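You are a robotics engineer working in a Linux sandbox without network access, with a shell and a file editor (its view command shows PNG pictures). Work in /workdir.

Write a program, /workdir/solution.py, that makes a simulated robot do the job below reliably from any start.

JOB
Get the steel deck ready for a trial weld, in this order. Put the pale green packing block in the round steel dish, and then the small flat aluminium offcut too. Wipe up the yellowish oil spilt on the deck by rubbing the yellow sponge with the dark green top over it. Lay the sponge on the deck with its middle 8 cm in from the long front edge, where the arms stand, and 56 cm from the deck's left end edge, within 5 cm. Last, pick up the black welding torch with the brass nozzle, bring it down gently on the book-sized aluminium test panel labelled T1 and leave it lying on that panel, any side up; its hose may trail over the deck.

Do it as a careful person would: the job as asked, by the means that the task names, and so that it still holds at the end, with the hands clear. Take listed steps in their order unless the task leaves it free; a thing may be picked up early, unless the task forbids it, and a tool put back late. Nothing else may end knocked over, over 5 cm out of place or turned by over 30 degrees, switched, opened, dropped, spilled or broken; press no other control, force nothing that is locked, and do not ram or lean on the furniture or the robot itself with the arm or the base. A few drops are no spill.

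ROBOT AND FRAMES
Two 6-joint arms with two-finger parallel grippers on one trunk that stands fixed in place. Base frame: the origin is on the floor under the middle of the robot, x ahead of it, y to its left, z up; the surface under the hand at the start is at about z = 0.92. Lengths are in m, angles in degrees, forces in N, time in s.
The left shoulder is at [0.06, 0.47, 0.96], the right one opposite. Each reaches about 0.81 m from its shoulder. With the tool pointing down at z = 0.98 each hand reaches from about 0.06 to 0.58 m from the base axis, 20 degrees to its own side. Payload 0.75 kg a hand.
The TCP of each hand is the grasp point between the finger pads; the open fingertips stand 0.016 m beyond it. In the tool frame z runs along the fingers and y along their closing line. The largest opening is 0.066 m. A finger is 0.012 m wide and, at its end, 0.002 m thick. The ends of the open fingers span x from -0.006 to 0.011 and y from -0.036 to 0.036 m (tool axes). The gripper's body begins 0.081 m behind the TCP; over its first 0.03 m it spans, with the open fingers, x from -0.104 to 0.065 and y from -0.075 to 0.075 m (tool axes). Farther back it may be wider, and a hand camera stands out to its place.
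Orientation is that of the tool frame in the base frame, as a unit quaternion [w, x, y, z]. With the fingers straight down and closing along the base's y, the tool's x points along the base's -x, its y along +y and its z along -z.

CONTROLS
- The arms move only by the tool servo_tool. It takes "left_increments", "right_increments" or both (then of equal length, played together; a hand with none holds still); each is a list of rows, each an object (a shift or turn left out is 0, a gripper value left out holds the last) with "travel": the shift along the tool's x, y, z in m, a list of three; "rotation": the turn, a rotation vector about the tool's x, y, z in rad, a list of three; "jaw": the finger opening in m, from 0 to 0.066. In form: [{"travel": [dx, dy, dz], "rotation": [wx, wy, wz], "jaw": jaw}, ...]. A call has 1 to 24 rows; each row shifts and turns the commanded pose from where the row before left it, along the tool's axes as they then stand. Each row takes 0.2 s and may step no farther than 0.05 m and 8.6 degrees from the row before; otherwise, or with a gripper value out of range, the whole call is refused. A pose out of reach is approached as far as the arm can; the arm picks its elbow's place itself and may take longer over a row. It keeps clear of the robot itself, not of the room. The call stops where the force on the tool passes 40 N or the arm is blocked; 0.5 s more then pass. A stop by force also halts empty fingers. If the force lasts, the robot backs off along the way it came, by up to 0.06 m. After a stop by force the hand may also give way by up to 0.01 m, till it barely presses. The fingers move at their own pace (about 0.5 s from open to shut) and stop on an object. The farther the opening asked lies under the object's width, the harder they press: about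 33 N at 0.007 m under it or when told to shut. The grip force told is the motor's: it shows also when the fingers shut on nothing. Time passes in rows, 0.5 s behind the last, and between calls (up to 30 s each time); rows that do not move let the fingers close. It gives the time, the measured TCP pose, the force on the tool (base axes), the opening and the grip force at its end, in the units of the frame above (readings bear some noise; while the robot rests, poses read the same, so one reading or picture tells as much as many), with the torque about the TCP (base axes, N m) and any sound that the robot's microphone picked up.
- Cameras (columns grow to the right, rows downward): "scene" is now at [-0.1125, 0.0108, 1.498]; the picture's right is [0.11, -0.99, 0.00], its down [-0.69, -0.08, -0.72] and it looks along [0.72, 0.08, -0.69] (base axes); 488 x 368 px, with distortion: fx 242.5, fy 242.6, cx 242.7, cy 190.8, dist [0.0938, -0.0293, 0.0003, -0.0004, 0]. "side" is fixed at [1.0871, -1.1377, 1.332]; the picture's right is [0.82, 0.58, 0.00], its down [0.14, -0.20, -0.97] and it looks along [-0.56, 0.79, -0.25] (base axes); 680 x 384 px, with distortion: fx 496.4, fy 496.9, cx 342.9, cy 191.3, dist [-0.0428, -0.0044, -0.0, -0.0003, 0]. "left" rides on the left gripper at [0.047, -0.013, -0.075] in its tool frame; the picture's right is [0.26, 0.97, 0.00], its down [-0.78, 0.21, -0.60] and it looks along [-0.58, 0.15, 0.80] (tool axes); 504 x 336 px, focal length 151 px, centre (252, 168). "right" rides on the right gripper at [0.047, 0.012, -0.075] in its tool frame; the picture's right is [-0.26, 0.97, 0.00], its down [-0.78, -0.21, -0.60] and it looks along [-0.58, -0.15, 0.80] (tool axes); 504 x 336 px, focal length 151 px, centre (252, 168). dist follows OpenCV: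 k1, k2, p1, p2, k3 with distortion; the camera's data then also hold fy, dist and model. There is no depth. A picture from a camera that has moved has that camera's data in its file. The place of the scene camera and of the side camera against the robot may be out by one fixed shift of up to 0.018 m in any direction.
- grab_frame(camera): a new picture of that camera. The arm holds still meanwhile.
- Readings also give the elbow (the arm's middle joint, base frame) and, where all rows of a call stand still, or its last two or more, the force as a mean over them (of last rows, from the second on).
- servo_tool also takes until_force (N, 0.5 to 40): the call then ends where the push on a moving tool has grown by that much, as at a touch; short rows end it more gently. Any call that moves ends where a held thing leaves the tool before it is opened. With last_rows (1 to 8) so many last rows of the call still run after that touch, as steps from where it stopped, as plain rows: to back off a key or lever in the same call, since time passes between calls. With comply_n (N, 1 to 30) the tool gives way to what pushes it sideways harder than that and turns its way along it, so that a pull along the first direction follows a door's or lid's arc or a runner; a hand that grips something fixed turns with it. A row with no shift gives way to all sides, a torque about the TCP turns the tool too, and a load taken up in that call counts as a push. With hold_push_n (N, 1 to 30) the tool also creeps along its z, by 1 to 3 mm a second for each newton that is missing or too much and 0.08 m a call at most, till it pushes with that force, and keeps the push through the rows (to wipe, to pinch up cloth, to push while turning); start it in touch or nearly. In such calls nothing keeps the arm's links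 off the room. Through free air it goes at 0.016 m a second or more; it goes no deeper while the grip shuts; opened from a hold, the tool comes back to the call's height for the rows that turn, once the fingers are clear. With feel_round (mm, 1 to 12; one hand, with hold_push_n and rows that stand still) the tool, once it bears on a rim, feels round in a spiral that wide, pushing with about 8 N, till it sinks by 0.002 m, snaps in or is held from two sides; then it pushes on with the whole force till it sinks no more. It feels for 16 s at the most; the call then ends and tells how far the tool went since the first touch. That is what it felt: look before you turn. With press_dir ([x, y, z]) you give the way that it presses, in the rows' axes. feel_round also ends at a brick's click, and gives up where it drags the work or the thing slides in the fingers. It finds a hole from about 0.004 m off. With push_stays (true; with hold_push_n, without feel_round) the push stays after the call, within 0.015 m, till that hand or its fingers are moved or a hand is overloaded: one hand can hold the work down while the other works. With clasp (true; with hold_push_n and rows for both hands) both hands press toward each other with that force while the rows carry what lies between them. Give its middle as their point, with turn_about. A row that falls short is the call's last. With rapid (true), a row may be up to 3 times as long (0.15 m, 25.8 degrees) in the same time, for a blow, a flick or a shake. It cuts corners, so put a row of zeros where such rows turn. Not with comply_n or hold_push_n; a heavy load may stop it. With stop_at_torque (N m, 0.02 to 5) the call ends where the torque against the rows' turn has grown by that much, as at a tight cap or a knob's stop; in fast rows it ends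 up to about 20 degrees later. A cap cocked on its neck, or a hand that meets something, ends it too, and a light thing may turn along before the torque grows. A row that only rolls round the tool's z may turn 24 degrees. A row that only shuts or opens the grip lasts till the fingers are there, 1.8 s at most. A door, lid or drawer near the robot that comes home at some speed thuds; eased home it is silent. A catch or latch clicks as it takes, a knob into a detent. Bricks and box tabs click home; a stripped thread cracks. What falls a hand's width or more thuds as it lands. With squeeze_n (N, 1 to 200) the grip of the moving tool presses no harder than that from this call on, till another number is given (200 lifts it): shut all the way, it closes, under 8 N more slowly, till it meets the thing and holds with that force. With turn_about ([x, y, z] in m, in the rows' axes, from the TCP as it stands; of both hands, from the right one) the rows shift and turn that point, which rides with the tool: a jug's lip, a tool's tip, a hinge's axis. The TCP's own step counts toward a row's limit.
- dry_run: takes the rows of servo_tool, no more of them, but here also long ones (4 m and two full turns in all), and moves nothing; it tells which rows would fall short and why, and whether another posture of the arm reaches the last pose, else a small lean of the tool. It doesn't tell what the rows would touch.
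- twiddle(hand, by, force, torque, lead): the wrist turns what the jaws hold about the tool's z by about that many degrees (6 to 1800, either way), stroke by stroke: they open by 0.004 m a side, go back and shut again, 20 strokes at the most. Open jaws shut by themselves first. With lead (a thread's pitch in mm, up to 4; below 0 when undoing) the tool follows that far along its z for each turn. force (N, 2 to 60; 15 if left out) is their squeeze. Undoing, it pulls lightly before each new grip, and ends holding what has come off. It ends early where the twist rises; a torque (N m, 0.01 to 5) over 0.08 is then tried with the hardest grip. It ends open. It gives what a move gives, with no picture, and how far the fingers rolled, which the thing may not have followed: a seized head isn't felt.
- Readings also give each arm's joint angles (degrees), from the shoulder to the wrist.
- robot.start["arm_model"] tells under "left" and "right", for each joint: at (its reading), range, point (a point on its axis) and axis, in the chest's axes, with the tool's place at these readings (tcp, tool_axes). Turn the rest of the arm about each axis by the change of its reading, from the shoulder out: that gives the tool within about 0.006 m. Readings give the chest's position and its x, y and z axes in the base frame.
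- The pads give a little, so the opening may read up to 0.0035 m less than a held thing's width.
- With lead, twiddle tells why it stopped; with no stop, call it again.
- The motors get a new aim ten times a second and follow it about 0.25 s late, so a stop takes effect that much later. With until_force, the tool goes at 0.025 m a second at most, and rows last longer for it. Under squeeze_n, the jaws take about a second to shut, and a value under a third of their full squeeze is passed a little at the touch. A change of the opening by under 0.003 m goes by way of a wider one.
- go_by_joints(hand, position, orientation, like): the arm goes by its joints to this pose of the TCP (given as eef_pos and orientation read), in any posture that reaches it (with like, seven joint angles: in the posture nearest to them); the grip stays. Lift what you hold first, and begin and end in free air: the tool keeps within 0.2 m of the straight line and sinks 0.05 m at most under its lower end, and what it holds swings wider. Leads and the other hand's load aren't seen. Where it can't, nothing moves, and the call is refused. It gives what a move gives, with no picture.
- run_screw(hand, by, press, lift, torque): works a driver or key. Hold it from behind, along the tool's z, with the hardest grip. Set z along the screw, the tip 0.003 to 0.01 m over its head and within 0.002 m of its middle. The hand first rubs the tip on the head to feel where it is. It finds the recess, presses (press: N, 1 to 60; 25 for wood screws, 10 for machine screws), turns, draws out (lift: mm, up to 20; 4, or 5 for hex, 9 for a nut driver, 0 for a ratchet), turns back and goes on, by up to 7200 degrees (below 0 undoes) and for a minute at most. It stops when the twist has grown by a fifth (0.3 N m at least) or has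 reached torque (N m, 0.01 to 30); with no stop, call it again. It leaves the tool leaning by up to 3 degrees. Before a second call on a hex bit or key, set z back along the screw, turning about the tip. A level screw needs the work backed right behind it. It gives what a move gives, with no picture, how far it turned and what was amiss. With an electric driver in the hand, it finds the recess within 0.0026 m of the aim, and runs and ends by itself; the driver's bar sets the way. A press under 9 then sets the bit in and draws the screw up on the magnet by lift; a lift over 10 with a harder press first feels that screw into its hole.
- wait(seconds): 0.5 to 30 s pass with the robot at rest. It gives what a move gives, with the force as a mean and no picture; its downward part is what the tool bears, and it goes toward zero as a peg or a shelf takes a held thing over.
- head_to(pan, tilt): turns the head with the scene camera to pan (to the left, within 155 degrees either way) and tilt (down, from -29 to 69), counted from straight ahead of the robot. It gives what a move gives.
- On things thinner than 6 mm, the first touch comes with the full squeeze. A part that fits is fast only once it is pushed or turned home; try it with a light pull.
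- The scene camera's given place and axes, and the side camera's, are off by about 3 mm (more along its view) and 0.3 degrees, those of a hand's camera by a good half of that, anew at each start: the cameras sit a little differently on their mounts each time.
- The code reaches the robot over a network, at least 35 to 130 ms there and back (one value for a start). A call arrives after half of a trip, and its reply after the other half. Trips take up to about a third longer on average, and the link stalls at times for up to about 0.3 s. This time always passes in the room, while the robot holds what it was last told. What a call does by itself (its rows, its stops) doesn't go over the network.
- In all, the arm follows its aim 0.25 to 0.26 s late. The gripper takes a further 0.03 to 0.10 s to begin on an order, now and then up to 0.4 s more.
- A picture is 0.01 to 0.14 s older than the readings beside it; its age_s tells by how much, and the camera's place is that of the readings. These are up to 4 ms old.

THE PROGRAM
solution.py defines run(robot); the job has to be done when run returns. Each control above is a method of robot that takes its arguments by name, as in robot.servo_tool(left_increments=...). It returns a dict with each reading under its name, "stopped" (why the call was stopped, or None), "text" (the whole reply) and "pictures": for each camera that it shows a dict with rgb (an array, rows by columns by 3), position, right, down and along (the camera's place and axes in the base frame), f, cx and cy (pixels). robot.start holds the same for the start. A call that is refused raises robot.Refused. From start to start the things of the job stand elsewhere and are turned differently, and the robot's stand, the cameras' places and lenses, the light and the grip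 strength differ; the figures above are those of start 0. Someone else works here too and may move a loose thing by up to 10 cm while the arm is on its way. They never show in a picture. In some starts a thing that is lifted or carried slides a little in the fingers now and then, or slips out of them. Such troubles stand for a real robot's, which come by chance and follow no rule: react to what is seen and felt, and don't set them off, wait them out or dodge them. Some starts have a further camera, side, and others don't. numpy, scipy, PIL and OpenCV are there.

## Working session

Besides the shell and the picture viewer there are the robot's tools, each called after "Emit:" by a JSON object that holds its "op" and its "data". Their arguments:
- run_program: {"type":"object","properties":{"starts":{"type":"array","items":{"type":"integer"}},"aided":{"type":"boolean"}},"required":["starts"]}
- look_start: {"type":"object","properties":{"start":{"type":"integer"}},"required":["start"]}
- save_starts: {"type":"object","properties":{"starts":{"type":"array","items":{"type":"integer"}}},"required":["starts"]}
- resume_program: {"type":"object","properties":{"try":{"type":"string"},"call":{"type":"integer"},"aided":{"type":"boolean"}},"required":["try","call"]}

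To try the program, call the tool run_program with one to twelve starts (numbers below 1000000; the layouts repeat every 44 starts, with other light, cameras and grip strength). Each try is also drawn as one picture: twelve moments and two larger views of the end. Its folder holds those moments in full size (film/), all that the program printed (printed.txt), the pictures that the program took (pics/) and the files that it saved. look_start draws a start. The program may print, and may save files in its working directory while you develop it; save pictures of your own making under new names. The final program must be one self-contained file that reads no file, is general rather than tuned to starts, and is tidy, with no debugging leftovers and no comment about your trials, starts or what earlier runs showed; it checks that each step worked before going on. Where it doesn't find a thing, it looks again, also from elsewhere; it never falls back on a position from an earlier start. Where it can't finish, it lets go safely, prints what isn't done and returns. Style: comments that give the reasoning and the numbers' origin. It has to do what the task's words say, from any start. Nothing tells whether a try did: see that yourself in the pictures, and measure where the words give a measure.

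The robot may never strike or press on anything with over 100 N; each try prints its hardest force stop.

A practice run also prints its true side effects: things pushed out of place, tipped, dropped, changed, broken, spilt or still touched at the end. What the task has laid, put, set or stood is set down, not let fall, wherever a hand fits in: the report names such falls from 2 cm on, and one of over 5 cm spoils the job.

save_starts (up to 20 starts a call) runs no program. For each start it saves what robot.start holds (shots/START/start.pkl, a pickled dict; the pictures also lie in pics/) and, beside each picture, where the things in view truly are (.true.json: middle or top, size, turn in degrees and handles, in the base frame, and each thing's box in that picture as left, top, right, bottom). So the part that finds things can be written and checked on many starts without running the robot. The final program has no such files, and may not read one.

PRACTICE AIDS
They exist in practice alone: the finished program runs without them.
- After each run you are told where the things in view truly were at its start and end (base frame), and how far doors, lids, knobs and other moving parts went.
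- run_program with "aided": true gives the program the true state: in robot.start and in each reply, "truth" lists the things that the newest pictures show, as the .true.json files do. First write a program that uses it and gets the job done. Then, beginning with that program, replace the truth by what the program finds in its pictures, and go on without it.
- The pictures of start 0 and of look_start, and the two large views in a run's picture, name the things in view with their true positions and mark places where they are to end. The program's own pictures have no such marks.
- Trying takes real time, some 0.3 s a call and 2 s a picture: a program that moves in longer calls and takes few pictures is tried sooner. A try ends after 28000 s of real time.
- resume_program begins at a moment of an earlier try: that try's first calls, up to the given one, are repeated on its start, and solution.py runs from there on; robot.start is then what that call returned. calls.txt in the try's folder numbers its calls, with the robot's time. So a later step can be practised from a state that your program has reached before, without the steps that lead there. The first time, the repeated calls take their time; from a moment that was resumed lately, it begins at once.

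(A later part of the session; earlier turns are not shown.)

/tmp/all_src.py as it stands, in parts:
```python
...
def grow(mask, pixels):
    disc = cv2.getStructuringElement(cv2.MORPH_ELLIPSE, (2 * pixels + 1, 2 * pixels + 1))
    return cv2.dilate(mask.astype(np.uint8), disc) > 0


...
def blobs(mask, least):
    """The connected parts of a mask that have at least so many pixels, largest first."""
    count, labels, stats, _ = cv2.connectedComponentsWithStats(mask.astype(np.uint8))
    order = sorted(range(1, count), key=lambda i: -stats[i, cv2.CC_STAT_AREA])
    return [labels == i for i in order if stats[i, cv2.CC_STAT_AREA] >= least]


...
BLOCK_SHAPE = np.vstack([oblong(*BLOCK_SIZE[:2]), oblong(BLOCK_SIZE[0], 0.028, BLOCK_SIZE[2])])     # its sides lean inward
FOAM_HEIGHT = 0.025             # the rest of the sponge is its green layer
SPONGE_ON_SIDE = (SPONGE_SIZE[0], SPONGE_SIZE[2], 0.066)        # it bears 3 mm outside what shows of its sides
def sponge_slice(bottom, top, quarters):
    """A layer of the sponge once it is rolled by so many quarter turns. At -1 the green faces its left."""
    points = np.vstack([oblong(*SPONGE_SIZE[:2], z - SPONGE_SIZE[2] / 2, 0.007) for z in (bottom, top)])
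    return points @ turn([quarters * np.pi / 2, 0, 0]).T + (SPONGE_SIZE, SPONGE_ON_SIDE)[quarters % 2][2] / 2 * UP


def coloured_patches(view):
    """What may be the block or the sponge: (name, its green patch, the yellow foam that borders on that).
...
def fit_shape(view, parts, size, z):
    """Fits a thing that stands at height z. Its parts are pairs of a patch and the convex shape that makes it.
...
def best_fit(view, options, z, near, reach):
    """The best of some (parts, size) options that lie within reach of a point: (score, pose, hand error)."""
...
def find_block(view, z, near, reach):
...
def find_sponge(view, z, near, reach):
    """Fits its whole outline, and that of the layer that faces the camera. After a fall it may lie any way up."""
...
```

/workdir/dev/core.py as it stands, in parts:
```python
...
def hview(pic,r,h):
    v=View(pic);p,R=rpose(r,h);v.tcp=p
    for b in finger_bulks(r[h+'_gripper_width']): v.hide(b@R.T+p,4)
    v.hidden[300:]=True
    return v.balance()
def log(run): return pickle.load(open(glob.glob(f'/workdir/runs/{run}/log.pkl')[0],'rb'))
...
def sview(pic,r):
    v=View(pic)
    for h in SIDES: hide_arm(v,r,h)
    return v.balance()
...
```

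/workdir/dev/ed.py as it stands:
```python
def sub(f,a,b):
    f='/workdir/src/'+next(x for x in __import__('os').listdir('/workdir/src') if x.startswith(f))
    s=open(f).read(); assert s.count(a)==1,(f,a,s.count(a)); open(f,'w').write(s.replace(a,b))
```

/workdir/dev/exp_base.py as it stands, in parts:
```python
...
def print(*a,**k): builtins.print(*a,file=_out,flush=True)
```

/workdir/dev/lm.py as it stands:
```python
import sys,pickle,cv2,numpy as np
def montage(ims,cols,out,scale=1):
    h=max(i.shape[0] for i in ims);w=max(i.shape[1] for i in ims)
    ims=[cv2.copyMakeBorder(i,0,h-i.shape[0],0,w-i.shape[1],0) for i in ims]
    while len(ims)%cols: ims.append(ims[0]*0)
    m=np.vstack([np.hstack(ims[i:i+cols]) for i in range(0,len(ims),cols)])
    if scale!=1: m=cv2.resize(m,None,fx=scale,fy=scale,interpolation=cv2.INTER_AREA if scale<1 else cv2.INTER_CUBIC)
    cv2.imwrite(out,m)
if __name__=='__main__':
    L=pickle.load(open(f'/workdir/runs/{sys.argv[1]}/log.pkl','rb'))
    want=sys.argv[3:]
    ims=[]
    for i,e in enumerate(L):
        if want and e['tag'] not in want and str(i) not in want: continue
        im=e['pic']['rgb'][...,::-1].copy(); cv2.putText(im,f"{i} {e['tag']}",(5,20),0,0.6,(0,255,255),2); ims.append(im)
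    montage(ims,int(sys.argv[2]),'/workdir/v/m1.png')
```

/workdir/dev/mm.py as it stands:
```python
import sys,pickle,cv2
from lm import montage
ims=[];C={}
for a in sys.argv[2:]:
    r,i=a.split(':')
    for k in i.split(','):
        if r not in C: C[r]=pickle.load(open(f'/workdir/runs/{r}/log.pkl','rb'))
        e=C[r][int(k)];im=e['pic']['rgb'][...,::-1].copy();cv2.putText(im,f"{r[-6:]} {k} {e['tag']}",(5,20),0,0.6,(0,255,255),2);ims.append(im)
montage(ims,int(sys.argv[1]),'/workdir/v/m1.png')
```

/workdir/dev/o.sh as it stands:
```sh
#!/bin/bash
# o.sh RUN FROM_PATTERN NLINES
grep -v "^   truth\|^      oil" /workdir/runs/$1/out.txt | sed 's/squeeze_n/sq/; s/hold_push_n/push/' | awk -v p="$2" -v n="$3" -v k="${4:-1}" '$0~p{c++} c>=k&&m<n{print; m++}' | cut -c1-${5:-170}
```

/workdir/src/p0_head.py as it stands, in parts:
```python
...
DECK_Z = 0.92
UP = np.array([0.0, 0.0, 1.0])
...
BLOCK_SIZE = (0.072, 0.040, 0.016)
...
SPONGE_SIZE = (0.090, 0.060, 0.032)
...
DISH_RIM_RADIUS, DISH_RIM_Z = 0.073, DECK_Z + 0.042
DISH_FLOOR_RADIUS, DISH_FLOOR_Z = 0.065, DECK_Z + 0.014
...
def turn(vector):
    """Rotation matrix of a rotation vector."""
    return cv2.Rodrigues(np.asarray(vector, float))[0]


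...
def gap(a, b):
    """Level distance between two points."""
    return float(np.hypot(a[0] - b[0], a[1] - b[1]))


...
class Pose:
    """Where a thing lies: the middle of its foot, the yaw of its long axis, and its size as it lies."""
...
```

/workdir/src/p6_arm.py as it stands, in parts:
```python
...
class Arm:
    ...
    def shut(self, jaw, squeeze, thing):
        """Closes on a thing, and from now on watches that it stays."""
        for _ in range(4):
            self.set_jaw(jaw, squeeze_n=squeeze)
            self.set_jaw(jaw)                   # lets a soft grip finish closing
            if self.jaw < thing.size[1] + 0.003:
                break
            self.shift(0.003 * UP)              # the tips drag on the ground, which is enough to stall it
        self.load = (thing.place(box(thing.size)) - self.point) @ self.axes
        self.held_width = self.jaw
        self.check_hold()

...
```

Emit:
{"op": "run_program", "data": {"starts": [153,147,145], "aided": true}}

```text
start 153: the program ran to its end; ended at 310 s after 278 calls; force stops 0; side effects: sponge was laid on the spill, not wiped over it; picture: runs/027_start153/film.png
truly, at the start (base frame, m): packing block middle [0.284, -0.236, 0.95], turned 23.0 degrees; steel parts dish middle [0.341, 0.237, 0.941], turned -129.0 degrees; aluminium offcut middle [0.386, -0.193, 0.945], turned 23.0 degrees; sponge middle [0.514, 0.257, 0.936]; steel deck top [0.57, -0.15, 0.92], turned -90.0 degrees; welding torch middle [0.641, -0.292, 0.938], turned -90.0 degrees; aluminium test panel middle [0.332, -0.194, 0.931], turned 23.0 degrees; gas nozzle middle [0.541, -0.201, 0.93], turned -90.0 degrees; pliers middle [0.342, 0.449, 0.928], turned -90.0 degrees
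truly, at the end (base frame, m): packing block middle [0.284, -0.236, 0.95], turned 23.0 degrees; steel parts dish middle [0.341, 0.237, 0.941], turned -129.0 degrees; aluminium offcut middle [0.386, -0.193, 0.945], turned 23.0 degrees; sponge middle [0.524, 0.294, 0.936]; steel deck top [0.57, -0.15, 0.92], turned -90.0 degrees; welding torch middle [0.641, -0.292, 0.938], turned -90.0 degrees; aluminium test panel middle [0.332, -0.194, 0.931], turned 23.0 degrees; scouring pad middle [0.66, 0.34, 0.925], turned -78.0 degrees; pliers middle [0.342, 0.449, 0.928], turned -90.0 degrees; spray bottle middle [0.85, 0.27, 1.055], turned 70.0 degrees; spray bottle trigger middle [0.838, 0.235, 1.145], turned to -0.0 degrees (shut 0.0, open 20.0); gas nozzle middle [0.541, -0.201, 0.93], turned -90.0 degrees
truly, parts that move: spray bottle trigger turns from 0 (shut) to 20 (open) degrees: -0 at the start, -0 to -0 on the way, -0 at the end
#25 g 0.1 top 32; G(sponge left p35 r0 o0) z22 w36 [8.5, 8.1, 7.5]
** 65 a finger has caught the sponge's edge
#93 g 0.0 top 32; G(sponge left p35 r0 o0) z23 w36 [8.3, 7.5, 7.4]
#133 g 0.0 top 32; G(sponge left p35 r0 o0) z21 w36 [9.1, 8.2, 8.6]
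#172 g 0.0 top 32; G(sponge left p35 r0 o0) z21 w36 [8.9, 7.3, 7.7]
#210 g 0.4 top 32; G(sponge left p35 r0 o0) z23 w36 [9.1, 7.7]
** 218 the left arm was stopped on its way
#258 g 0.1 top 32; G(sponge left p35 r0 o0) z26 w36 [6.9, 6.6, 6.6]

start 147: the program ran to its end; ended at 300 s after 277 calls; force stops 0; side effects: none; picture: runs/027_start147/film.png
truly, at the start (base frame, m): packing block middle [0.346, -0.174, 0.95], turned -92.0 degrees; steel parts dish middle [0.323, 0.204, 0.941], turned -116.0 degrees; aluminium offcut middle [0.343, -0.284, 0.945], turned -92.0 degrees; sponge middle [0.474, 0.278, 0.936]; steel deck top [0.57, -0.15, 0.92], turned -90.0 degrees; welding torch middle [0.641, -0.292, 0.938], turned -90.0 degrees; aluminium test panel middle [0.364, -0.234, 0.931], turned -92.0 degrees; gas nozzle middle [0.54, -0.202, 0.93], turned -90.0 degrees; pliers middle [0.342, 0.449, 0.928], turned -90.0 degrees
truly, at the end (base frame, m): packing block middle [0.346, -0.174, 0.95], turned -92.0 degrees; steel parts dish middle [0.316, 0.145, 0.941], turned -113.0 degrees; aluminium offcut middle [0.343, -0.284, 0.945], turned -92.0 degrees; sponge middle [0.476, 0.269, 0.936]; steel deck top [0.57, -0.15, 0.92], turned -90.0 degrees; welding torch middle [0.641, -0.292, 0.938], turned -90.0 degrees; aluminium test panel middle [0.364, -0.234, 0.931], turned -92.0 degrees; scouring pad middle [0.66, 0.34, 0.925], turned -78.0 degrees; pliers middle [0.342, 0.449, 0.928], turned -90.0 degrees; spray bottle middle [0.85, 0.27, 1.055], turned 70.0 degrees; spray bottle trigger middle [0.838, 0.235, 1.145], turned to -0.0 degrees (shut 0.0, open 20.0); gas nozzle middle [0.54, -0.202, 0.93], turned -90.0 degrees
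truly, parts that move: spray bottle trigger turns from 0 (shut) to 20 (open) degrees: -0 at the start, -0 to -0 on the way, -0 at the end
#25 g 0.1 top 32; G(sponge left p35 r0 o0) z24 w36 [9.7, 8.3, 8.1]
#64 g 0.1 top 32; G(sponge left p35 r0 o0) z22 w43 [8.0, 8.4, 9.0]
#100 g 0.0 top 32; G(sponge left p35 r0 o0) z23 w36 [9.3, 8.7, 8.1]
#139 g 0.0 top 32; G(sponge left p35 r0 o0) z23 w37 [8.5, 8.0, 8.1]
#177 g 0.0 top 32; G(sponge left p35 r0 o0) z24 w36 [8.5, 7.9, 8.4]
#213 g 0.1 top 32; G(sponge left p35 r0 o0) z23 w36 [8.9, 8.0, 8.7]
#255 g 0.0 top 32; G(sponge left p35 r0 o0) z22 w37 [9.6, 8.2, 8.1]

start 145: the program ran to its end; ended at 409 s after 368 calls; force stops 0; side effects: none; picture: runs/027_start145/film.png
truly, at the start (base frame, m): packing block middle [0.339, -0.162, 0.95], turned -78.0 degrees; steel parts dish middle [0.377, 0.296, 0.941], turned 171.0 degrees; aluminium offcut middle [0.362, -0.269, 0.945], turned -78.0 degrees; sponge middle [0.594, 0.185, 0.936]; steel deck top [0.62, -0.1, 0.92], turned -90.0 degrees; welding torch middle [0.691, -0.242, 0.938], turned -90.0 degrees; aluminium test panel middle [0.371, -0.216, 0.931], turned -78.0 degrees; gas nozzle middle [0.591, -0.151, 0.93], turned -90.0 degrees; pliers middle [0.392, 0.499, 0.928], turned -90.0 degrees
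truly, at the end (base frame, m): packing block middle [0.339, -0.162, 0.95], turned -78.0 degrees; steel parts dish middle [0.377, 0.296, 0.941], turned 171.0 degrees; aluminium offcut middle [0.362, -0.269, 0.945], turned -78.0 degrees; sponge middle [0.583, 0.195, 0.936]; steel deck top [0.62, -0.1, 0.92], turned -90.0 degrees; welding torch middle [0.691, -0.242, 0.938], turned -90.0 degrees; aluminium test panel middle [0.371, -0.216, 0.931], turned -78.0 degrees; scouring pad middle [0.71, 0.39, 0.925], turned -78.0 degrees; spray bottle trigger middle [0.888, 0.285, 1.145], turned to -0.0 degrees (shut 0.0, open 20.0); spray bottle middle [0.9, 0.32, 1.055], turned 70.0 degrees; pliers middle [0.392, 0.499, 0.928], turned -90.0 degrees; gas nozzle middle [0.591, -0.151, 0.93], turned -90.0 degrees
truly, parts that move: spray bottle trigger turns from 0 (shut) to 20 (open) degrees: -0 at the start, -0 to -0 on the way, -0 at the end; torch trigger slides from 0 (shut) to 5 (open) mm: -0 at the start, -0 to -0 on the way, -0 at the end
#26 g 0.1 top 37; G(sponge left p35 r0 o0) z30 w36 [6.8, 6.5, 5.9]
#114 g 0.1 top 32; G(sponge left p35 r0 o0) z28 w36 [7.4, 6.6, 6.5]
#158 g 0.1 top 32; G(sponge left p35 r0 o0) z51 w36 [7.6, 7.2, 7.1]
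#221 g 0.0 top 32; G(sponge left p35 r0 o0) z28 w36 [6.9, 7.1, 6.4]
#262 g 0.0 top 32; G(sponge left p35 r0 o0) z28 w36 [8.2, 7.1, 7.6]
#305 g 0.0 top 32; G(sponge left p35 r0 o0) z27 w36 [9.0, 7.8, 8.1]
#345 g 0.1 top 32; G(sponge left p35 r0 o0) z27 w36 [8.6, 6.9, 7.6]
```

```bash
cd /workdir; f(){ awk -v a="$2" -v b="$3" '/^  #/{n=substr($1,2)+0} n>=a&&n<=b' runs/$1/out.txt | grep -v "truth\|find_\|oil" | sed 's/squeeze_n/sq/' | cut -c1-${4:-135}; }; f 027_start153 57 66; echo; f 027_start153 213 218 220; echo; f 027_start145 36 75; echo;  f 027_start145 157 176 150
```

```text
  #57 65.1 l4  [0.4635, 0.2776, 1.0041] d[-4, 1, -6] t[0.3, 0.9] F[-13, 8, -3] e97 j-31,63 w=0.0659 g=0.1 
> sight left sponge
  #58 PIC 6 left sight:sponge
< sight P(0.505,0.280,0.920,46 w60)
  #59 67.8 l6  [0.481, 0.2774, 0.9841] d[0, -2, -1] t[-0.2, 0.5] F[0, -2, 6] e99 j-33,57 w=0.0659 g=0.1 
  #60 69.2 l4  [0.486, 0.2807, 0.969] d[-1, -3, -1] t[-0.0, 0.4] F[1, -3, 7] e100 j-34,54 w=0.0659 g=0.0 
  #61 70.3 l2  [0.4868, 0.2821, 0.9616] d[-5, 0, -7] t[0.3, 1.0] F[-12, 7, -1] e100 j-34,54 w=0.0659 g=0.0 
  #62 71.5 l3  [0.4968, 0.2755, 0.968] d[-2, 1, -6] t[0.2, 0.6] F[-12, 9, -3] e96 j-33,55 w=0.0659 g=0.1 
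  #63 72.3 l1  [0.4966, 0.2738, 0.9675] d[-2, 1, -6] t[0.2, 0.8] F[-11, 10, -3] e96 j-33,55 w=0.0659 g=0.1 
  #64 73.5 l3  [0.5039, 0.266, 0.9589] d[-3, 2, -7] t[0.4, 0.5] F[-14, 11, -3] e82 j-30,72 w=0.0659 g=0.2 
  #65 74.5 l2  [0.5076, 0.2643, 0.9558] d[-4, 0, -6] t[0.5, 0.7] F[-15, 10, -1] e81 j-30,72 w=0.0661 g=0.7 
<! grasp a finger has caught the sponge's edge
<! take a finger has caught the sponge's edge
> let_go
  #66 75.3 l1 {'sq': 200} [0.5078, 0.2642, 0.9559] d[-4, 0, -6] t[0.5, 0.7] F[-10, 6, 2] e81 j-30,72 w=0.0661 g=0.1 

  #213 237.2 l4  [0.5191, 0.2846, 0.9736] d[0, -1, -12] t[-0.4, 1.0] F[5, -2, 2] e77 j40,80 w=0.0362 g=8.7 stopped in row 4 (left hand): the held thing left the tool; the commanded pose is now the measured one
  #215 239.8 l2  [0.5187, 0.2862, 0.9728] d[0, 1, -13] t[0.3, 1.1] F[1, -1, -4] e77 j39,80 w=0.0364 g=7.9 
  #216 241.0 l3  [0.5195, 0.2863, 0.9929] d[1, 1, -14] t[0.2, 1.2] F[-1, 0, -9] e74 j39,82 w=0.0364 g=7.7 
> carry G(sponge left p35 r0 o0) P(0.506,0.256,0.920,84 w60)
  #217 243.2 l23  [0.5072, 0.2814, 1.0059] d[23, 9, 12] t[-38.3, 27.7] F[-27, 6, -8] e28 j29,125 w=0.0364 g=7.8  left hand out of reach, approached as far as the arm can: row 8 (row 8: joint 5 at its end (1 is at the sho
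  #218 244.2 l15  [0.5061, 0.2816, 1.0001] d[22, 9, 6] t[-37.5, 28.3] F[19, -4, 5] e28 j28,125 w=0.0364 g=7.3  left hand out of reach, approached as far as the arm can: row 1 (row 1: joint 5 at its end (1 is at the shoul
<! carry the left arm was stopped on its way
> let_go

  #36 45.9 l2  [0.5793, 0.1996, 0.9632] d[-1, -2, -6] t[-0.1, 0.9] F[16, -10, 2] e78 j-9,43 w=0.0353 g=5.9 
  #37 46.8 l1  [0.579, 0.2, 0.9607] d[-1, -1, -5] t[-0.1, 0.7] F[16, -9, 3] e78 j-9,42 w=0.0353 g=6.1 
  #38 47.6 l1  [0.5794, 0.1998, 0.9592] d[-1, -2, -2] t[-0.2, 0.5] F[14, -8, 3] e79 j-9,42 w=0.0356 g=5.7 
  #39 48.4 l1  [0.5799, 0.1995, 0.959] d[0, -2, 1] t[-0.4, 0.1] F[12, -7, 6] e79 j-9,41 w=0.0356 g=7.0 
  #40 49.2 l1  [0.5805, 0.1993, 0.9578] d[0, -2, 4] t[-0.5, -0.3] F[10, -6, 6] e80 j-9,40 w=0.0356 g=6.7 
  #41 50.1 l1  [0.5804, 0.1991, 0.956] d[0, -2, 6] t[-0.7, -0.4] F[10, -7, 7] e80 j-9,40 w=0.0356 g=6.8 
  #42 50.9 l1  [0.5807, 0.1992, 0.9548] d[1, -2, 9] t[-0.8, -0.7] F[8, -5, 8] e80 j-9,39 w=0.0356 g=6.8 
  #43 51.7 l1  [0.5806, 0.1995, 0.9525] d[1, -2, 11] t[-0.8, -1.0] F[8, -4, 9] e81 j-10,38 w=0.0356 g=6.9 
  #44 52.6 l1  [0.5809, 0.1992, 0.9515] d[1, -2, 14] t[-0.9, -1.2] F[7, -3, 9] e81 j-10,38 w=0.0356 g=7.5 
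  #45 53.4 l1  [0.5811, 0.199, 0.9497] d[1, -2, 16] t[-1.0, -1.5] F[6, -4, 10] e82 j-10,37 w=0.036 g=7.5 
  #46 54.2 l1  [0.5815, 0.1987, 0.9494] d[1, -3, 20] t[-1.2, -1.7] F[3, -4, 12] e82 j-10,37 w=0.036 g=7.8 
  #47 55.1 l1  [0.5821, 0.199, 0.9482] d[2, -2, 23] t[-1.3, -2.0] F[3, -3, 14] e82 j-10,36 w=0.036 g=8.0 
  #48 55.9 l1  [0.5826, 0.1987, 0.9473] d[3, -3, 26] t[-1.4, -2.3] F[3, -2, 14] e82 j-10,35 w=0.036 g=8.2 
  #49 56.7 l1  [0.5832, 0.1984, 0.9461] d[3, -3, 29] t[-1.6, -2.7] F[2, -2, 16] e83 j-11,34 w=0.0364 g=8.8 
  #50 57.6 l1  [0.5829, 0.1987, 0.9457] d[3, -3, 24] t[-1.5, -2.6] F[-9, 5, 9] e83 j-11,35 w=0.0364 g=8.8 
  #51 59.9 l1 {'sq': 200} [0.5845, 0.1984, 0.9487] d[4, -3, 27] t[-1.7, -3.3] F[6, -5, 3] e83 j-11,34 w=0.0659 g=0.1  left hand out of 
  #52 61.5 l5  [0.5785, 0.202, 0.9436] d[-6, 4, -46] t[0.9, 1.8] F[0, 0, -10] e83 j-11,36 w=0.0659 g=0.1 
  #53 63.1 l5  [0.5789, 0.2021, 0.9889] d[-6, 4, -47] t[1.0, 1.9] F[1, 0, -9] e78 j-9,44 w=0.0659 g=0.0 
  #54 65.5 l1  [0.5793, 0.2015, 0.9918] d[-5, 3, -44] t[1.0, 1.7] F[3, -1, 1] e78 j-10,44 w=0.0443 g=3.1 stopped in row 1 (left hand): 
  #56 68.1 l1  [0.5799, 0.2009, 0.9964] d[-5, 3, -39] t[1.0, 1.8] F[7, -4, 5] e77 j-9,45 w=0.0436 g=3.1 stopped in row 1 (left hand): t
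  #58 70.7 l1  [0.58, 0.2009, 0.9986] d[-5, 3, -37] t[1.1, 1.8] F[8, -4, 6] e76 j-9,45 w=0.0443 g=3.0 stopped in row 1 (left hand): the
  #60 73.3 l1  [0.5801, 0.1998, 1.0024] d[-4, 1, -33] t[0.9, 1.9] F[8, -6, 5] e76 j-9,46 w=0.0436 g=3.2 stopped in row 1 (left hand): t
  #62 75.8 l1  [0.5805, 0.1996, 1.0036] d[-4, 1, -32] t[0.9, 1.7] F[7, -4, 4] e75 j-9,46 w=0.0443 g=3.4 stopped in row 1 (left hand): t
  #64 78.8 l1  [0.5806, 0.1997, 0.998] d[0, 0, 0] t[-0.2, -0.2] F[8, -5, 5] e76 j-9,44 w=0.0389 g=4.9 
  #65 80.1 l1  [0.5804, 0.2004, 0.9957] d[0, 1, 4] t[-0.1, -0.3] F[6, -3, 6] e77 j-9,44 w=0.0403 g=3.8 
  #66 81.5 l1  [0.5802, 0.2009, 0.9907] d[0, 1, 5] t[-0.0, -0.4] F[6, -3, 6] e78 j-10,43 w=0.0382 g=4.6 
  #67 82.5 l1  [0.5797, 0.2007, 0.9883] d[-1, 1, 9] t[-0.1, -0.6] F[-9, 5, 0] e78 j-10,42 w=0.0436 g=2.7 stopped in row 1 (left hand): 
  #69 85.5 l1  [0.5795, 0.1996, 0.9877] d[-1, 0, 8] t[-0.4, -0.3] F[-10, 5, 1] e78 j-9,42 w=0.0389 g=3.6 
  #70 86.9 l1  [0.5813, 0.1984, 0.9845] d[1, -1, 11] t[-0.7, -0.8] F[0, 1, 4] e79 j-9,41 w=0.0436 g=3.2 
  #71 87.8 l1  [0.5816, 0.1984, 0.9843] d[1, -1, 17] t[-0.6, -0.9] F[6, -4, 3] e79 j-10,41 w=0.0439 g=3.3 stopped in row 1 (left hand):
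  #73 90.3 l1  [0.58, 0.2003, 0.9784] d[-1, 1, 11] t[-0.3, -0.7] F[2, -1, 7] e80 j-10,40 w=0.041 g=4.2 
  #74 91.2 l1  [0.5804, 0.1999, 0.9728] d[0, 0, 11] t[-0.4, -0.7] F[2, 0, 7] e80 j-10,39 w=0.041 g=3.7 
  #75 92.0 l1  [0.5807, 0.1996, 0.9667] d[0, 0, 11] t[-0.4, -0.7] F[2, -1, 7] e81 j-10,38 w=0.041 g=3.9 

  #157 182.2 l1  [0.5864, 0.1798, 0.9497] d[-6, 8, -20] t[-0.3, -0.2] F[-18, 8, -1] e75 j14,43 w=0.0659 g=0.1 
  #158 PIC 10 left grasp:sponge
  #159 183.9 l1 {'sq': 200} [0.5882, 0.1776, 0.9526] d[-4, 5, -17] t[-0.6, -0.6] F[5, -3, 3] e74 j14,43 w=0.0371 g=7.3 stopped in row 1 (left hand): t
  #161 186.3 l1 {'sq': 200} [0.5913, 0.1753, 0.9749] d[-1, 3, 6] t[-0.1, -0.3] F[-19, 10, -4] e70 j13,47 w=0.0364 g=7.6 
  #162 187.2 l1  [0.5916, 0.175, 0.9753] d[0, 3, 6] t[-0.1, -0.3] F[-18, 9, -4] e69 j12,48 w=0.0364 g=7.6 
< take (G(sponge left p35 r0 o0),inf)
  #163 188.6 l4  [0.5918, 0.1742, 1.003] d[0, 2, -5] t[0.3, 0.4] F[-13, 7, -7] e64 j11,54 w=0.0364 g=7.4 
  #164 189.6 l2  [0.5915, 0.1742, 1.013] d[0, 2, -7] t[0.4, 0.6] F[-13, 7, -8] e62 j11,56 w=0.0364 g=7.2 
> carry G(sponge left p35 r0 o0) P(0.578,0.182,0.920,-9 w60)
  #165 191.3 l5  [0.5806, 0.1816, 0.9781] d[2, -1, -8] t[0.2, 0.5] F[16, -11, 1] e71 j-18,50 w=0.0364 g=7.1 
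> set_down G(sponge left p35 r0 o0) P(0.578,0.182,0.920,-9 w60)
  #166 192.3 l2  [0.579, 0.1831, 0.9652] d[1, 1, -2] t[0.3, 0.4] F[12, -9, 4] e74 j-20,48 w=0.0364 g=8.0 
  #167 193.2 l1  [0.5795, 0.183, 0.9636] d[1, 1, 2] t[0.1, -0.1] F[9, -6, 4] e74 j-20,47 w=0.0364 g=7.2 
  #168 194.0 l1  [0.5797, 0.1823, 0.9623] d[1, 0, 5] t[-0.1, -0.3] F[6, -5, 5] e75 j-20,46 w=0.0364 g=7.3 
  #169 194.8 l1  [0.5795, 0.1826, 0.9597] d[1, 0, 7] t[-0.1, -0.4] F[6, -4, 5] e75 j-20,46 w=0.0364 g=6.8 
  #170 195.6 l1  [0.5796, 0.1826, 0.9579] d[1, 0, 9] t[-0.1, -0.6] F[5, -2, 6] e76 j-20,45 w=0.0364 g=7.9 
  #171 196.5 l1  [0.5795, 0.1825, 0.955] d[1, 0, 10] t[-0.4, -0.8] F[4, -3, 7] e76 j-21,44 w=0.0364 g=7.8 
  #172 197.3 l1  [0.58, 0.1822, 0.9537] d[2, 0, 13] t[-0.4, -1.0] F[2, -3, 8] e76 j-21,44 w=0.0364 g=7.8 
  #173 198.2 l1  [0.5806, 0.1819, 0.951] d[2, 0, 14] t[-0.4, -1.1] F[4, -2, 8] e77 j-21,43 w=0.0364 g=8.2 
  #174 199.0 l1  [0.5808, 0.1818, 0.9493] d[2, 0, 16] t[-0.6, -1.5] F[4, -2, 9] e77 j-22,42 w=0.0364 g=8.5 
  #175 199.8 l1  [0.5811, 0.1817, 0.9478] d[3, -1, 19] t[-0.6, -1.6] F[3, -4, 9] e77 j-22,42 w=0.0364 g=7.9 
  #176 200.7 l1  [0.5818, 0.1813, 0.9463] d[3, -1, 21] t[-0.7, -2.0] F[3, -3, 12] e78 j-22,41 w=0.0367 g=8.8 
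```

```bash
cd /workdir; for k in 1 2 3; do dev/o.sh 026_start153 "> nudge_sponge" 18 $k 130 | grep -v find_; echo; done; grep -h "known" runs/026_start153/out.txt | grep -o "spongeP([^)]*)" | tr '\n' ' '
```

```text
> nudge_sponge
  #137 179.5 l8  [0.4591, 0.2755, 1.0421] d[-8, 3, -8] t[0.6, 1.1] F[-10, 5, -3] e105 j-0,46 w=0.0657 g=0.1 
  #138 180.5 l2  [0.4648, 0.2714, 1.0192] d[-2, -2, -1] t[0.0, 0.2] F[1, -1, 8] e108 j-0,40 w=0.0657 g=0.1 
> sight left sponge
  #139 PIC 18 left sight:sponge
< sight P(0.513,0.248,0.920,76 w32)
  #140 183.2 l1  [0.4571, 0.2642, 1.011] d[1, 1, -16] t[1.0, 1.9] F[15, -7, 3] e111 j5,36 w=0.0 g=25.7 
  #141 184.7 l4  [0.4544, 0.2649, 0.9863] d[-1, 1, 0] t[0.1, 0.3] F[1, -2, 7] e116 j6,29 w=0.0 g=25.8 
  #142 186.5 l6  [0.4791, 0.2576, 0.9799] d[-6, 1, -7] t[0.3, 0.7] F[-14, 5, -3] e111 j7,29 w=0.0 g=25.4 
  #143 188.1 l5  [0.5039, 0.2522, 0.979] d[-5, 2, -8] t[0.4, 0.7] F[-15, 5, -1] e105 j8,31 w=0.0 g=25.8 
  #144 189.5 l4  [0.5247, 0.248, 0.9788] d[-4, 2, -8] t[0.3, 0.7] F[-15, 6, 1] e100 j8,32 w=0.0 g=25.3 
  #145 190.3 l1  [0.522, 0.2492, 0.976] d[3, 1, -21] t[0.9, 1.8] F[16, -6, 0] e100 j8,33 w=0.0 g=25.7 
> survey sponge
  #146 191.5 l3  [0.5201, 0.2485, 1.0306] d[1, 0, -26] t[1.2, 2.5] F[2, 2, -9] e93 j6,44 w=0.0 g=25.6 
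  #147 193.9 l9  [0.2766, 0.4692, 1.1423] d[7, -1, -8] t[-0.5, 1.6] F[1, 0, -9] e98 j0,108 w=0.0661 g=0.0 
  #148 194.8 l0 {'position': [0.27, 0.47, 1.15]} [0.274, 0.47, 1.1447] d[4, 0, -5] t[-0.3, 1.4] F[10, 0, 5] e97 j0,108 w=0.0661 g=

> nudge_sponge
  #199 251.4 l2  [0.502, 0.2535, 1.0162] d[1, -1, -26] t[1.2, 1.5] F[-1, 1, -9] e65 j-38,93 w=0.0403 g=0.0 
  #200 254.0 l10  [0.4565, 0.2915, 1.0216] d[1, -1, -14] t[0.9, 1.9] F[13, -8, 3] e109 j-6,43 w=0.0661 g=0.1 
  #201 255.0 l2  [0.4545, 0.2921, 1.0032] d[-1, 0, -2] t[0.2, 0.7] F[5, -2, 6] e113 j-6,38 w=0.0661 g=0.0 
> sight left sponge
  #202 PIC 23 left sight:sponge
< sight P(0.512,0.274,0.920,59 w32)
  #203 257.1 l2  [0.4611, 0.3032, 1.0078] d[1, -1, -17] t[1.2, 2.1] F[10, -5, -1] e113 j8,37 w=0.0 g=25.4 
  #204 258.5 l4  [0.4596, 0.3038, 0.9855] d[-1, 0, 1] t[0.1, 0.2] F[2, -1, 7] e118 j11,29 w=0.0 g=24.9 
  #205 260.3 l6  [0.4844, 0.2911, 0.9789] d[-2, 3, -6] t[0.4, 0.7] F[-13, 6, -3] e112 j9,30 w=0.0 g=25.8 
  #206 262.0 l5  [0.5046, 0.2784, 0.9779] d[-3, 3, -7] t[0.4, 0.7] F[-14, 6, 0] e107 j8,31 w=0.0 g=25.4 
  #207 263.4 l4  [0.5218, 0.267, 0.9775] d[-3, 2, -7] t[0.4, 0.7] F[-14, 6, 0] e103 j7,32 w=0.0 g=25.2 
  #208 264.2 l1  [0.518, 0.2684, 0.9757] d[2, -2, -19] t[0.8, 1.8] F[15, -8, -2] e103 j7,33 w=0.0 g=25.2 
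> survey sponge
  #209 265.4 l3  [0.5164, 0.2698, 1.0268] d[0, -1, -26] t[1.2, 2.6] F[0, -1, -8] e96 j6,43 w=0.0 g=25.4 
  #210 267.8 l9  [0.2733, 0.4674, 1.1392] d[3, -3, -11] t[-0.2, 1.7] F[2, -1, -9] e99 j0,107 w=0.0661 g=0.0 

> nudge_sponge
  #261 326.2 l3  [0.5027, 0.2587, 1.0364] d[2, -2, -27] t[1.3, 2.2] F[1, 0, -8] e63 j-26,92 w=0.0403 g=0.0 
  #262 329.0 l11  [0.4644, 0.2912, 1.0398] d[3, -2, -15] t[1.0, 1.7] F[14, -5, 3] e108 j15,42 w=0.0661 g=0.0 
  #263 330.0 l2  [0.4616, 0.2925, 1.0193] d[0, 0, -6] t[0.5, 0.8] F[6, -2, 5] e113 j17,36 w=0.0661 g=0.0 
> sight left sponge
  #264 PIC 28 left sight:sponge
< sight P(0.522,0.275,0.920,-121 w32)
  #265 333.3 l6  [0.5546, 0.2552, 1.0219] d[-2, 2, -10] t[0.3, 0.6] F[-16, 7, -5] e87 j7,45 w=0.0 g=23.6 
  #266 334.7 l4  [0.5579, 0.2527, 0.9897] d[1, -1, -3] t[0.3, 0.5] F[3, -1, 7] e90 j7,39 w=0.0 g=23.5 
  #267 336.3 l5  [0.5322, 0.2661, 0.9778] d[1, -2, -14] t[0.8, 1.5] F[16, -6, 4] e98 j8,36 w=0.0 g=23.1 
  #268 337.9 l5  [0.5093, 0.2797, 0.9729] d[0, -2, -19] t[0.9, 2.2] F[16, -6, 1] e104 j9,35 w=0.0 g=22.9 
  #269 339.4 l4  [0.4925, 0.2897, 0.9749] d[0, -2, -17] t[1.0, 2.2] F[16, -7, 1] e108 j10,34 w=0.0 g=23.1 
  #270 340.2 l1  [0.4978, 0.2883, 0.9877] d[-3, 2, -15] t[0.8, 1.6] F[-7, 3, -6] e106 j9,36 w=0.0 g=23.2 
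> survey sponge
  #271 341.4 l3  [0.5016, 0.2864, 1.0299] d[1, 0, -26] t[1.0, 2.6] F[1, -1, -9] e98 j8,46 w=0.0 g=23.1 
  #272 342.2 l1  [0.5031, 0.2865, 1.0415] d[2, 0, -25] t[1.1, 2.5] F[1, 0, -8] e96 j8,48 w=0.0 g=23.4 

spongeP(0.519,0.263,0.920,62 w60) spongeP(0.511,0.259,0.920,65 w60) spongeP(0.514,0.253,0.920,71 w60) spongeP(0.516,0.249,0.920,79 w60) spongeP(0.521,0.247,0.920,70 w32) spongeP(0.545,0.238,0.920,63 w32) spongeP(0.542,0.262,0.920,69 w32) spongeP(0.476,0.307,0.920,57 w60) spongeP(0.467,0.316,0.920,46 w60) 
```

```bash
cd /workdir/dev; grep -n "PIC" ../runs/023_start143/out.txt | tail -12; python3 mm.py 2 023_start143:33,34
```

```text
351:  #246 PIC 26 left sight:sponge
359:  #250 PIC 27 left sight:sponge
400:  #285 PIC 28 left sight:sponge
408:  #288 PIC 29 left sight:sponge
416:  #292 PIC 30 left sight:sponge
424:  #296 PIC 31 left sight:sponge
465:  #331 PIC 32 left sight:sponge
477:  #339 PIC 33 scene survey:sponge
480:  #341 PIC 34 scene survey:sponge
483:  #343 PIC 35 scene survey:sponge
486:  #345 PIC 36 scene survey:sponge
489:  #347 PIC 37 scene survey:sponge
```

View /workdir/v/m1.png

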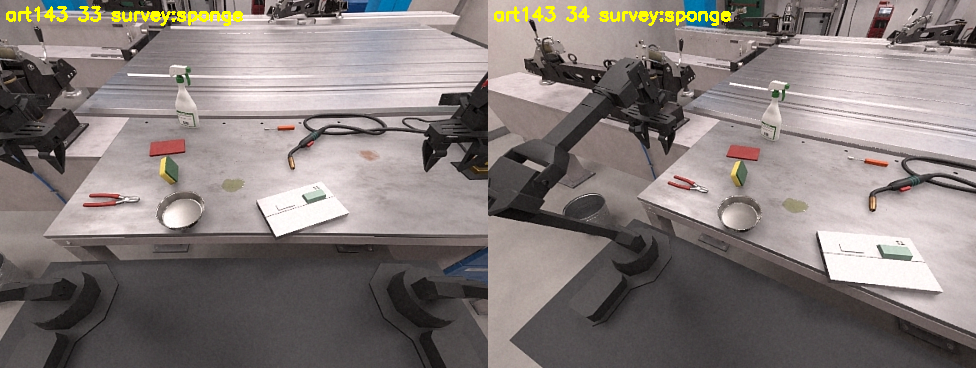

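```bash
cd /workdir; cp -r src src_bak5; PYTHONPATH=/workdir/dev python3 - <<'E'
from ed import sub
sub('p2','''SPONGE_ON_SIDE = (SPONGE_SIZE[0], SPONGE_SIZE[2], 0.066)        # it bears 3 mm outside what shows of its sides
''','''SPONGE_ON_SIDE = (SPONGE_SIZE[0], SPONGE_SIZE[2], 0.066)        # it bears 3 mm outside what shows of its sides
BLOCK_LEANING = (0.06, BLOCK_SIZE[1], 0.04)                     # with one end on the dish's rim
''')
sub('p2','''+ (SPONGE_SIZE, SPONGE_ON_SIDE)[quarters % 2][2] / 2 * UP''','''+ (SPONGE_ON_SIDE if quarters % 2 else SPONGE_SIZE)[2] / 2 * UP''')
sub('p2','''((0, "green"), (-1, "green"), (-1, "foam"), (2, "foam")):''','''((0, "green"), (-1, "green"), (-1, "foam"), (2, "foam"), (-0.7, "green"), (-1.3, "foam")):''')
E
cd dev; cat > t55.py <<'E'
from core import *
L=log('023_start143')
for i in (32,33,34,35):
    e=L[i];v=sview(e['pic'],e['r']) if e['cam']=='scene' else hview(e['pic'],e['r'],e['cam'])
    print([x for x in e['seen'] if x['name']=='sponge'])
    for name,green,foam in coloured_patches(v):
        if name!='sponge' or not green.any(): continue
        whole = ~grow(~grow(green | foam, 2), 2)
        layers = {"green": (green, FOAM_HEIGHT, SPONGE_SIZE[2]), "foam": (foam, 0.0, FOAM_HEIGHT)}
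        o=[]
        for q in (-.5,-.6,-.7,-.8,-1,-1.2,-1.3,-1.4):
          for layer in layers:
            patch,bottom,top=layers[layer]
            s,p,_=fit_shape(v,[(whole, sponge_slice(0.0, SPONGE_SIZE[2], q)), (patch, sponge_slice(bottom, top, q))],SPONGE_ON_SIDE,DECK_Z)
            if s>.5:o.append('%.1f%s %.2f'%(q,layer[0],s))
        if o: print(i,o)
E
python3 t55.py
```

```text
[{'name': 'sponge', 'centre': [0.473, 0.282, 0.955], 'corners': [[0.522, 0.266, 0.933], [0.513, 0.314, 0.977], [0.425, 0.298, 0.977], [0.433, 0.251, 0.933]], 'top_z': 0.99}]
32 ['-0.6g 0.76', '-0.6f 0.55', '-0.7g 0.92', '-0.7f 0.77', '-0.8g 0.85', '-0.8f 0.77', '-1.2f 0.57', '-1.3f 0.67', '-1.4f 0.57']
[{'name': 'sponge', 'centre': [0.473, 0.282, 0.955], 'corners': [[0.522, 0.266, 0.933], [0.513, 0.314, 0.977], [0.425, 0.298, 0.977], [0.433, 0.251, 0.933]], 'top_z': 0.99}]
33 ['-0.5g 0.76', '-0.5f 0.57', '-0.6g 0.83', '-0.6f 0.63', '-0.7g 0.88', '-0.7f 0.67', '-0.8g 0.93', '-0.8f 0.69', '-1.0g 0.68', '-1.0f 0.57', '-1.2g 0.84', '-1.2f 0.63', '-1.3g 0.85', '-1.3f 0.60', '-1.4g 0.79', '-1.4f 0.61']
33 ['-0.5g 0.55', '-0.6g 0.55', '-0.7g 0.57', '-0.8g 0.58', '-1.0g 0.55', '-1.2g 0.57', '-1.3g 0.57', '-1.4g 0.56']
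33 ['-0.5g 0.55', '-0.6g 0.69', '-0.7g 0.71', '-0.8g 0.72', '-1.0g 0.66', '-1.2g 0.61', '-1.3g 0.70', '-1.4g 0.67']
[{'name': 'sponge', 'centre': [0.473, 0.282, 0.955], 'corners': [[0.522, 0.266, 0.933], [0.513, 0.314, 0.977], [0.425, 0.298, 0.977], [0.433, 0.251, 0.933]], 'top_z': 0.99}]
34 ['-0.5g 0.73', '-0.5f 0.57', '-0.6g 0.79', '-0.6f 0.60', '-0.7g 0.87', '-0.7f 0.68', '-0.8g 0.91', '-0.8f 0.69', '-1.0g 0.68', '-1.0f 0.58', '-1.2g 0.88', '-1.2f 0.62', '-1.3g 0.82', '-1.3f 0.62', '-1.4g 0.75', '-1.4f 0.61']
34 ['-0.6g 0.52', '-0.7g 0.56', '-0.8g 0.58', '-1.0g 0.57', '-1.2g 0.50']
[{'name': 'sponge', 'centre': [0.473, 0.282, 0.955], 'corners': [[0.522, 0.266, 0.933], [0.513, 0.314, 0.977], [0.425, 0.298, 0.977], [0.433, 0.251, 0.933]], 'top_z': 0.99}]
35 ['-0.5g 0.79', '-0.5f 0.63', '-0.6g 0.86', '-0.6f 0.66', '-0.7g 0.94', '-0.7f 0.69', '-0.8g 0.91', '-0.8f 0.68', '-1.0g 0.68', '-1.0f 0.57', '-1.2g 0.82', '-1.2f 0.62', '-1.3g 0.87', '-1.3f 0.63', '-1.4g 0.85', '-1.4f 0.62']
35 ['-0.7g 0.52', '-0.8g 0.54', '-1.0g 0.53', '-1.2g 0.51']
35 ['-1.0g 0.50']
```

```bash
cd /workdir; PYTHONPATH=/workdir/dev python3 - <<'E'
from ed import sub
sub('p2','''        for quarters, layer in ((0, "green"), (-1, "green"), (-1, "foam"), (2, "foam"), (-0.7, "green"), (-1.3, "foam")):
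            patch, bottom, top = layers[layer]
            parts = [(whole, sponge_slice(0.0, SPONGE_SIZE[2], quarters)), (patch, sponge_slice(bottom, top, quarters))]
            options.append((parts, SPONGE_ON_SIDE if quarters % 2 else SPONGE_SIZE))
    return best_fit(view, options, z, near, reach)
''','''        patch, bottom, top = (green, FOAM_HEIGHT, SPONGE_SIZE[2]) if green.sum() > 0.5 * foam.sum() else (foam, 0.0, FOAM_HEIGHT)
        for quarters in (0, -1, 2, -0.74, -1.26):
            parts = [(whole, sponge_slice(0.0, SPONGE_SIZE[2], quarters)), (patch, sponge_slice(bottom, top, quarters))]
            options.append((parts, SPONGE_ON_SIDE if quarters % 2 else SPONGE_SIZE))
    return best_fit(view, options, z, near, reach)
''')
sub('p2','''        layers = {"green": (green, FOAM_HEIGHT, SPONGE_SIZE[2]), "foam": (foam, 0.0, FOAM_HEIGHT)}
''','')
sub('p2','''    """Fits its whole outline, and that of the layer that faces the camera. After a fall it may lie any way up."""''',
'''    """Fits its whole outline, and that of the layer that faces the camera.

    After a fall it may lie any way up, and being soft it may even stay balanced on a long edge.
    """''')
sub('p2','''    lopsided = abs(shapes[-1][:, 1].mean()) > 0.001
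''','''    lopsided = size in (SPONGE_ON_SIDE, BLOCK_LEANING)
''')
sub('p2','''def find_block(view, z, near, reach):
    parts = [(patch, BLOCK_SHAPE) for name, patch, _ in coloured_patches(view) if name == "block"]
    if z == DISH_FLOOR_Z:
        # The dish may mirror the block's colour, but far more dimly than its lit faces, or its top alone, show it.
        cores = [blobs(patch & (view.green > 0.5 * np.percentile(view.green[patch], 95)), 1)[0] for patch, _ in parts]
        parts += [(core, shape) for core in cores for shape in (BLOCK_SHAPE, BLOCK_SHAPE[4:])]
    return best_fit(view, [([part], BLOCK_SIZE) for part in parts], z, near, reach)
''','''def find_block(view, z, near, reach, dish=None):
    patches = [patch for name, patch, _ in coloured_patches(view) if name == "block"]
    parts = [(patch, BLOCK_SHAPE) for patch in patches]
    if z == DISH_FLOOR_Z:
        # The dish may mirror the block's colour, but far more dimly than its lit faces, or its top alone, show it.
        cores = [blobs(patch & (view.green > 0.5 * np.percentile(view.green[patch], 95)), 1)[0] for patch in patches]
        parts += [(core, shape) for core in cores for shape in (BLOCK_SHAPE, BLOCK_SHAPE[4:])]
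    best = best_fit(view, [([part], BLOCK_SIZE) for part in parts], z, near, reach)
    if z == DECK_Z and dish is not None and best[0] < 0.75:
        # After a fall it may lean on the rim, which lifts one end by 40 degrees.
        tipped = (BLOCK_SHAPE - BLOCK_SIZE[2] / 2 * UP) @ turn([0, 0.7, 0]).T
        options = [([(patch, tipped - tipped[:, 2].min() * UP)], BLOCK_LEANING) for patch in patches]
        best = max(best, best_fit(view, options, z, dish.point, DISH_RIM_RADIUS + 0.05), key=lambda fit: fit[0])
    return best
''')
sub('p8','''        finder = {"block": find_block, "offcut": partial(find_offcut, ground=self.ground),
                  "sponge": find_sponge, "torch": find_torch}[name]''','''        finder = {"block": partial(find_block, dish=self.known.get("dish")), "offcut": partial(find_offcut, ground=self.ground),
                  "sponge": find_sponge, "torch": find_torch}[name]''')
E
cd dev; cat > t56.py <<'E'
from core import *
import time
dish=Pose((0.301,0.205,.92))
L=log('022_start133')
for i in (10,11,13):
    e=L[i];v=sview(e['pic'],e['r']) if e['cam']=='scene' else hview(e['pic'],e['r'],e['cam'])
    s,p,err=find_block(v,DECK_Z,np.array([.323,.112,.92]),0.13,dish);print(s,p.point,np.degrees(p.yaw),p.size,err)
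bad=0;n=0;S=[];t0=time.time()
for run in ['023_start143','026_start153','025_start152','022_start138','022_start154','014_start47','014_start48','014_start67','016_start9','013_start19','022_start147','022_start145']:
    for i,e in enumerate(log(run)):
        t=[x for x in e['seen'] or [] if x['name']=='sponge']
        if not t or not(e['tag'].startswith('survey') or e['tag']=='sight:sponge'): continue
        if 'left_eef_pos' not in e['r']: continue
        c=np.array(t[0]['centre'])
        if not .93<c[2]<.96: continue
        if e['cam']=='scene' and n%3: n+=1;continue
        n+=1
        v=sview(e['pic'],e['r']) if e['cam']=='scene' else hview(e['pic'],e['r'],e['cam'])
        s,p,err=find_sponge(v,DECK_Z,c,0.75 if e['cam']=='scene' else .13)
        S.append(s)
        if p is None or s<.8 or (p.size==SPONGE_ON_SIDE)!=(c[2]>.945) or gap(p.point,c)>.03: print(run,i,e['cam'],'%.2f'%s,p and (p.size,(p.point-c).round(3)),c)
print(len(S),np.percentile(S,[0,5,50]),time.time()-t0)
E
python3 t56.py
```

```text
0.9 [0.324 0.118 0.92 ] 60.01234130158592 (0.072, 0.04, 0.016) [0. 0. 0.]
0.9337953371708521 [0.3   0.109 0.92 ] 266.4637753611756 (0.06, 0.04, 0.04) [0.014 0.064 0.005]
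0.9440358837352693 [0.3   0.109 0.92 ] 266.6169343757787 (0.06, 0.04, 0.04) [0.012 0.065 0.005]
026_start153 21 left 0.54 ((0.09, 0.032, 0.066), array([-0.002,  0.004, -0.033])) [0.544 0.232 0.953]
026_start153 25 left 0.80 ((0.09, 0.032, 0.066), array([ 0.004,  0.009, -0.033])) [0.543 0.255 0.953]
026_start153 26 left 0.77 ((0.09, 0.032, 0.066), array([ 0.007,  0.006, -0.033])) [0.543 0.255 0.953]
025_start152 19 right 0.74 ((0.09, 0.06, 0.032), array([-0.011,  0.001, -0.016])) [0.529 0.038 0.936]
022_start138 29 left 0.68 ((0.09, 0.032, 0.066), array([ 0.   ,  0.012, -0.032])) [0.316 0.027 0.952]
022_start154 20 left 0.78 ((0.09, 0.06, 0.032), array([ 0.004,  0.011, -0.016])) [0.488 0.17  0.936]
022_start154 21 left 0.79 ((0.09, 0.06, 0.032), array([ 0.004,  0.01 , -0.016])) [0.487 0.17  0.936]
022_start154 22 left 0.79 ((0.09, 0.06, 0.032), array([ 0.004,  0.009, -0.016])) [0.484 0.169 0.936]
022_start154 27 left 0.64 ((0.09, 0.032, 0.066), array([ 0.009,  0.014, -0.032])) [ 0.461 -0.056  0.952]
014_start48 31 scene 0.89 ((0.09, 0.06, 0.032), array([ 0.016, -0.008, -0.033])) [ 0.28  -0.087  0.953]
014_start48 38 scene 0.90 ((0.09, 0.06, 0.032), array([ 0.018, -0.01 , -0.032])) [ 0.304 -0.1    0.952]
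014_start48 47 scene 0.90 ((0.09, 0.06, 0.032), array([ 0.018, -0.01 , -0.032])) [ 0.304 -0.1    0.952]
014_start67 24 right 0.79 ((0.09, 0.032, 0.066), array([ 0.008, -0.006, -0.033])) [0.293 0.015 0.953]
014_start67 25 right 0.79 ((0.09, 0.032, 0.066), array([ 0.008, -0.007, -0.033])) [0.293 0.015 0.953]
013_start19 25 scene 0.85 ((0.09, 0.06, 0.032), array([ 0.014, -0.002, -0.034])) [0.29  0.017 0.954]
013_start19 32 scene 0.85 ((0.09, 0.06, 0.032), array([ 0.014, -0.002, -0.034])) [0.29  0.017 0.954]
206 [0.536 0.798 0.925] 52.90226125717163
```

```bash
cd /workdir; PYTHONPATH=/workdir/dev python3 - <<'E'
from ed import sub
sub('p2','''        patch, bottom, top = (green, FOAM_HEIGHT, SPONGE_SIZE[2]) if green.sum() > 0.5 * foam.sum() else (foam, 0.0, FOAM_HEIGHT)
        for quarters in (0, -1, 2, -0.74, -1.26):
''','''        layers = {"green": (green, FOAM_HEIGHT, SPONGE_SIZE[2]), "foam": (foam, 0.0, FOAM_HEIGHT)}
        for quarters, layer in ((0, "green"), (-1, "green"), (-1, "foam"), (2, "foam"), (-0.74, "green"), (-1.26, "foam")):
            patch, bottom, top = layers[layer]
''')
sub('p2','if best[0] < 0.85 and gap(','if best[0] < 0.93 and gap(')
E
cd dev; python3 t56.py; python3 mm.py 3 026_start153:21,25 022_start138:29 022_start154:27 014_start48:31 013_start19:25
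```

```text
0.9 [0.324 0.118 0.92 ] 60.01234130158592 (0.072, 0.04, 0.016) [0. 0. 0.]
0.9337953371708521 [0.3   0.109 0.92 ] 266.4637753611756 (0.06, 0.04, 0.04) [0.014 0.064 0.005]
0.9440358837352693 [0.3   0.109 0.92 ] 266.6169343757787 (0.06, 0.04, 0.04) [0.012 0.065 0.005]
026_start153 21 left 0.54 ((0.09, 0.032, 0.066), array([-0.005,  0.003, -0.033])) [0.544 0.232 0.953]
026_start153 25 left 0.80 ((0.09, 0.032, 0.066), array([ 0.004,  0.009, -0.033])) [0.543 0.255 0.953]
026_start153 26 left 0.79 ((0.09, 0.032, 0.066), array([ 0.006,  0.007, -0.033])) [0.543 0.255 0.953]
025_start152 19 right 0.74 ((0.09, 0.06, 0.032), array([-0.011,  0.001, -0.016])) [0.529 0.038 0.936]
022_start154 20 left 0.78 ((0.09, 0.06, 0.032), array([ 0.004,  0.011, -0.016])) [0.488 0.17  0.936]
022_start154 21 left 0.79 ((0.09, 0.06, 0.032), array([ 0.004,  0.01 , -0.016])) [0.487 0.17  0.936]
022_start154 22 left 0.79 ((0.09, 0.06, 0.032), array([ 0.004,  0.009, -0.016])) [0.484 0.169 0.936]
022_start154 27 left 0.64 ((0.09, 0.032, 0.066), array([ 0.009,  0.014, -0.032])) [ 0.461 -0.056  0.952]
013_start19 25 scene 0.85 ((0.09, 0.06, 0.032), array([ 0.014, -0.002, -0.034])) [0.29  0.017 0.954]
013_start19 32 scene 0.85 ((0.09, 0.06, 0.032), array([ 0.014, -0.002, -0.034])) [0.29  0.017 0.954]
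206 [0.54  0.814 0.935] 109.1989119052887
```

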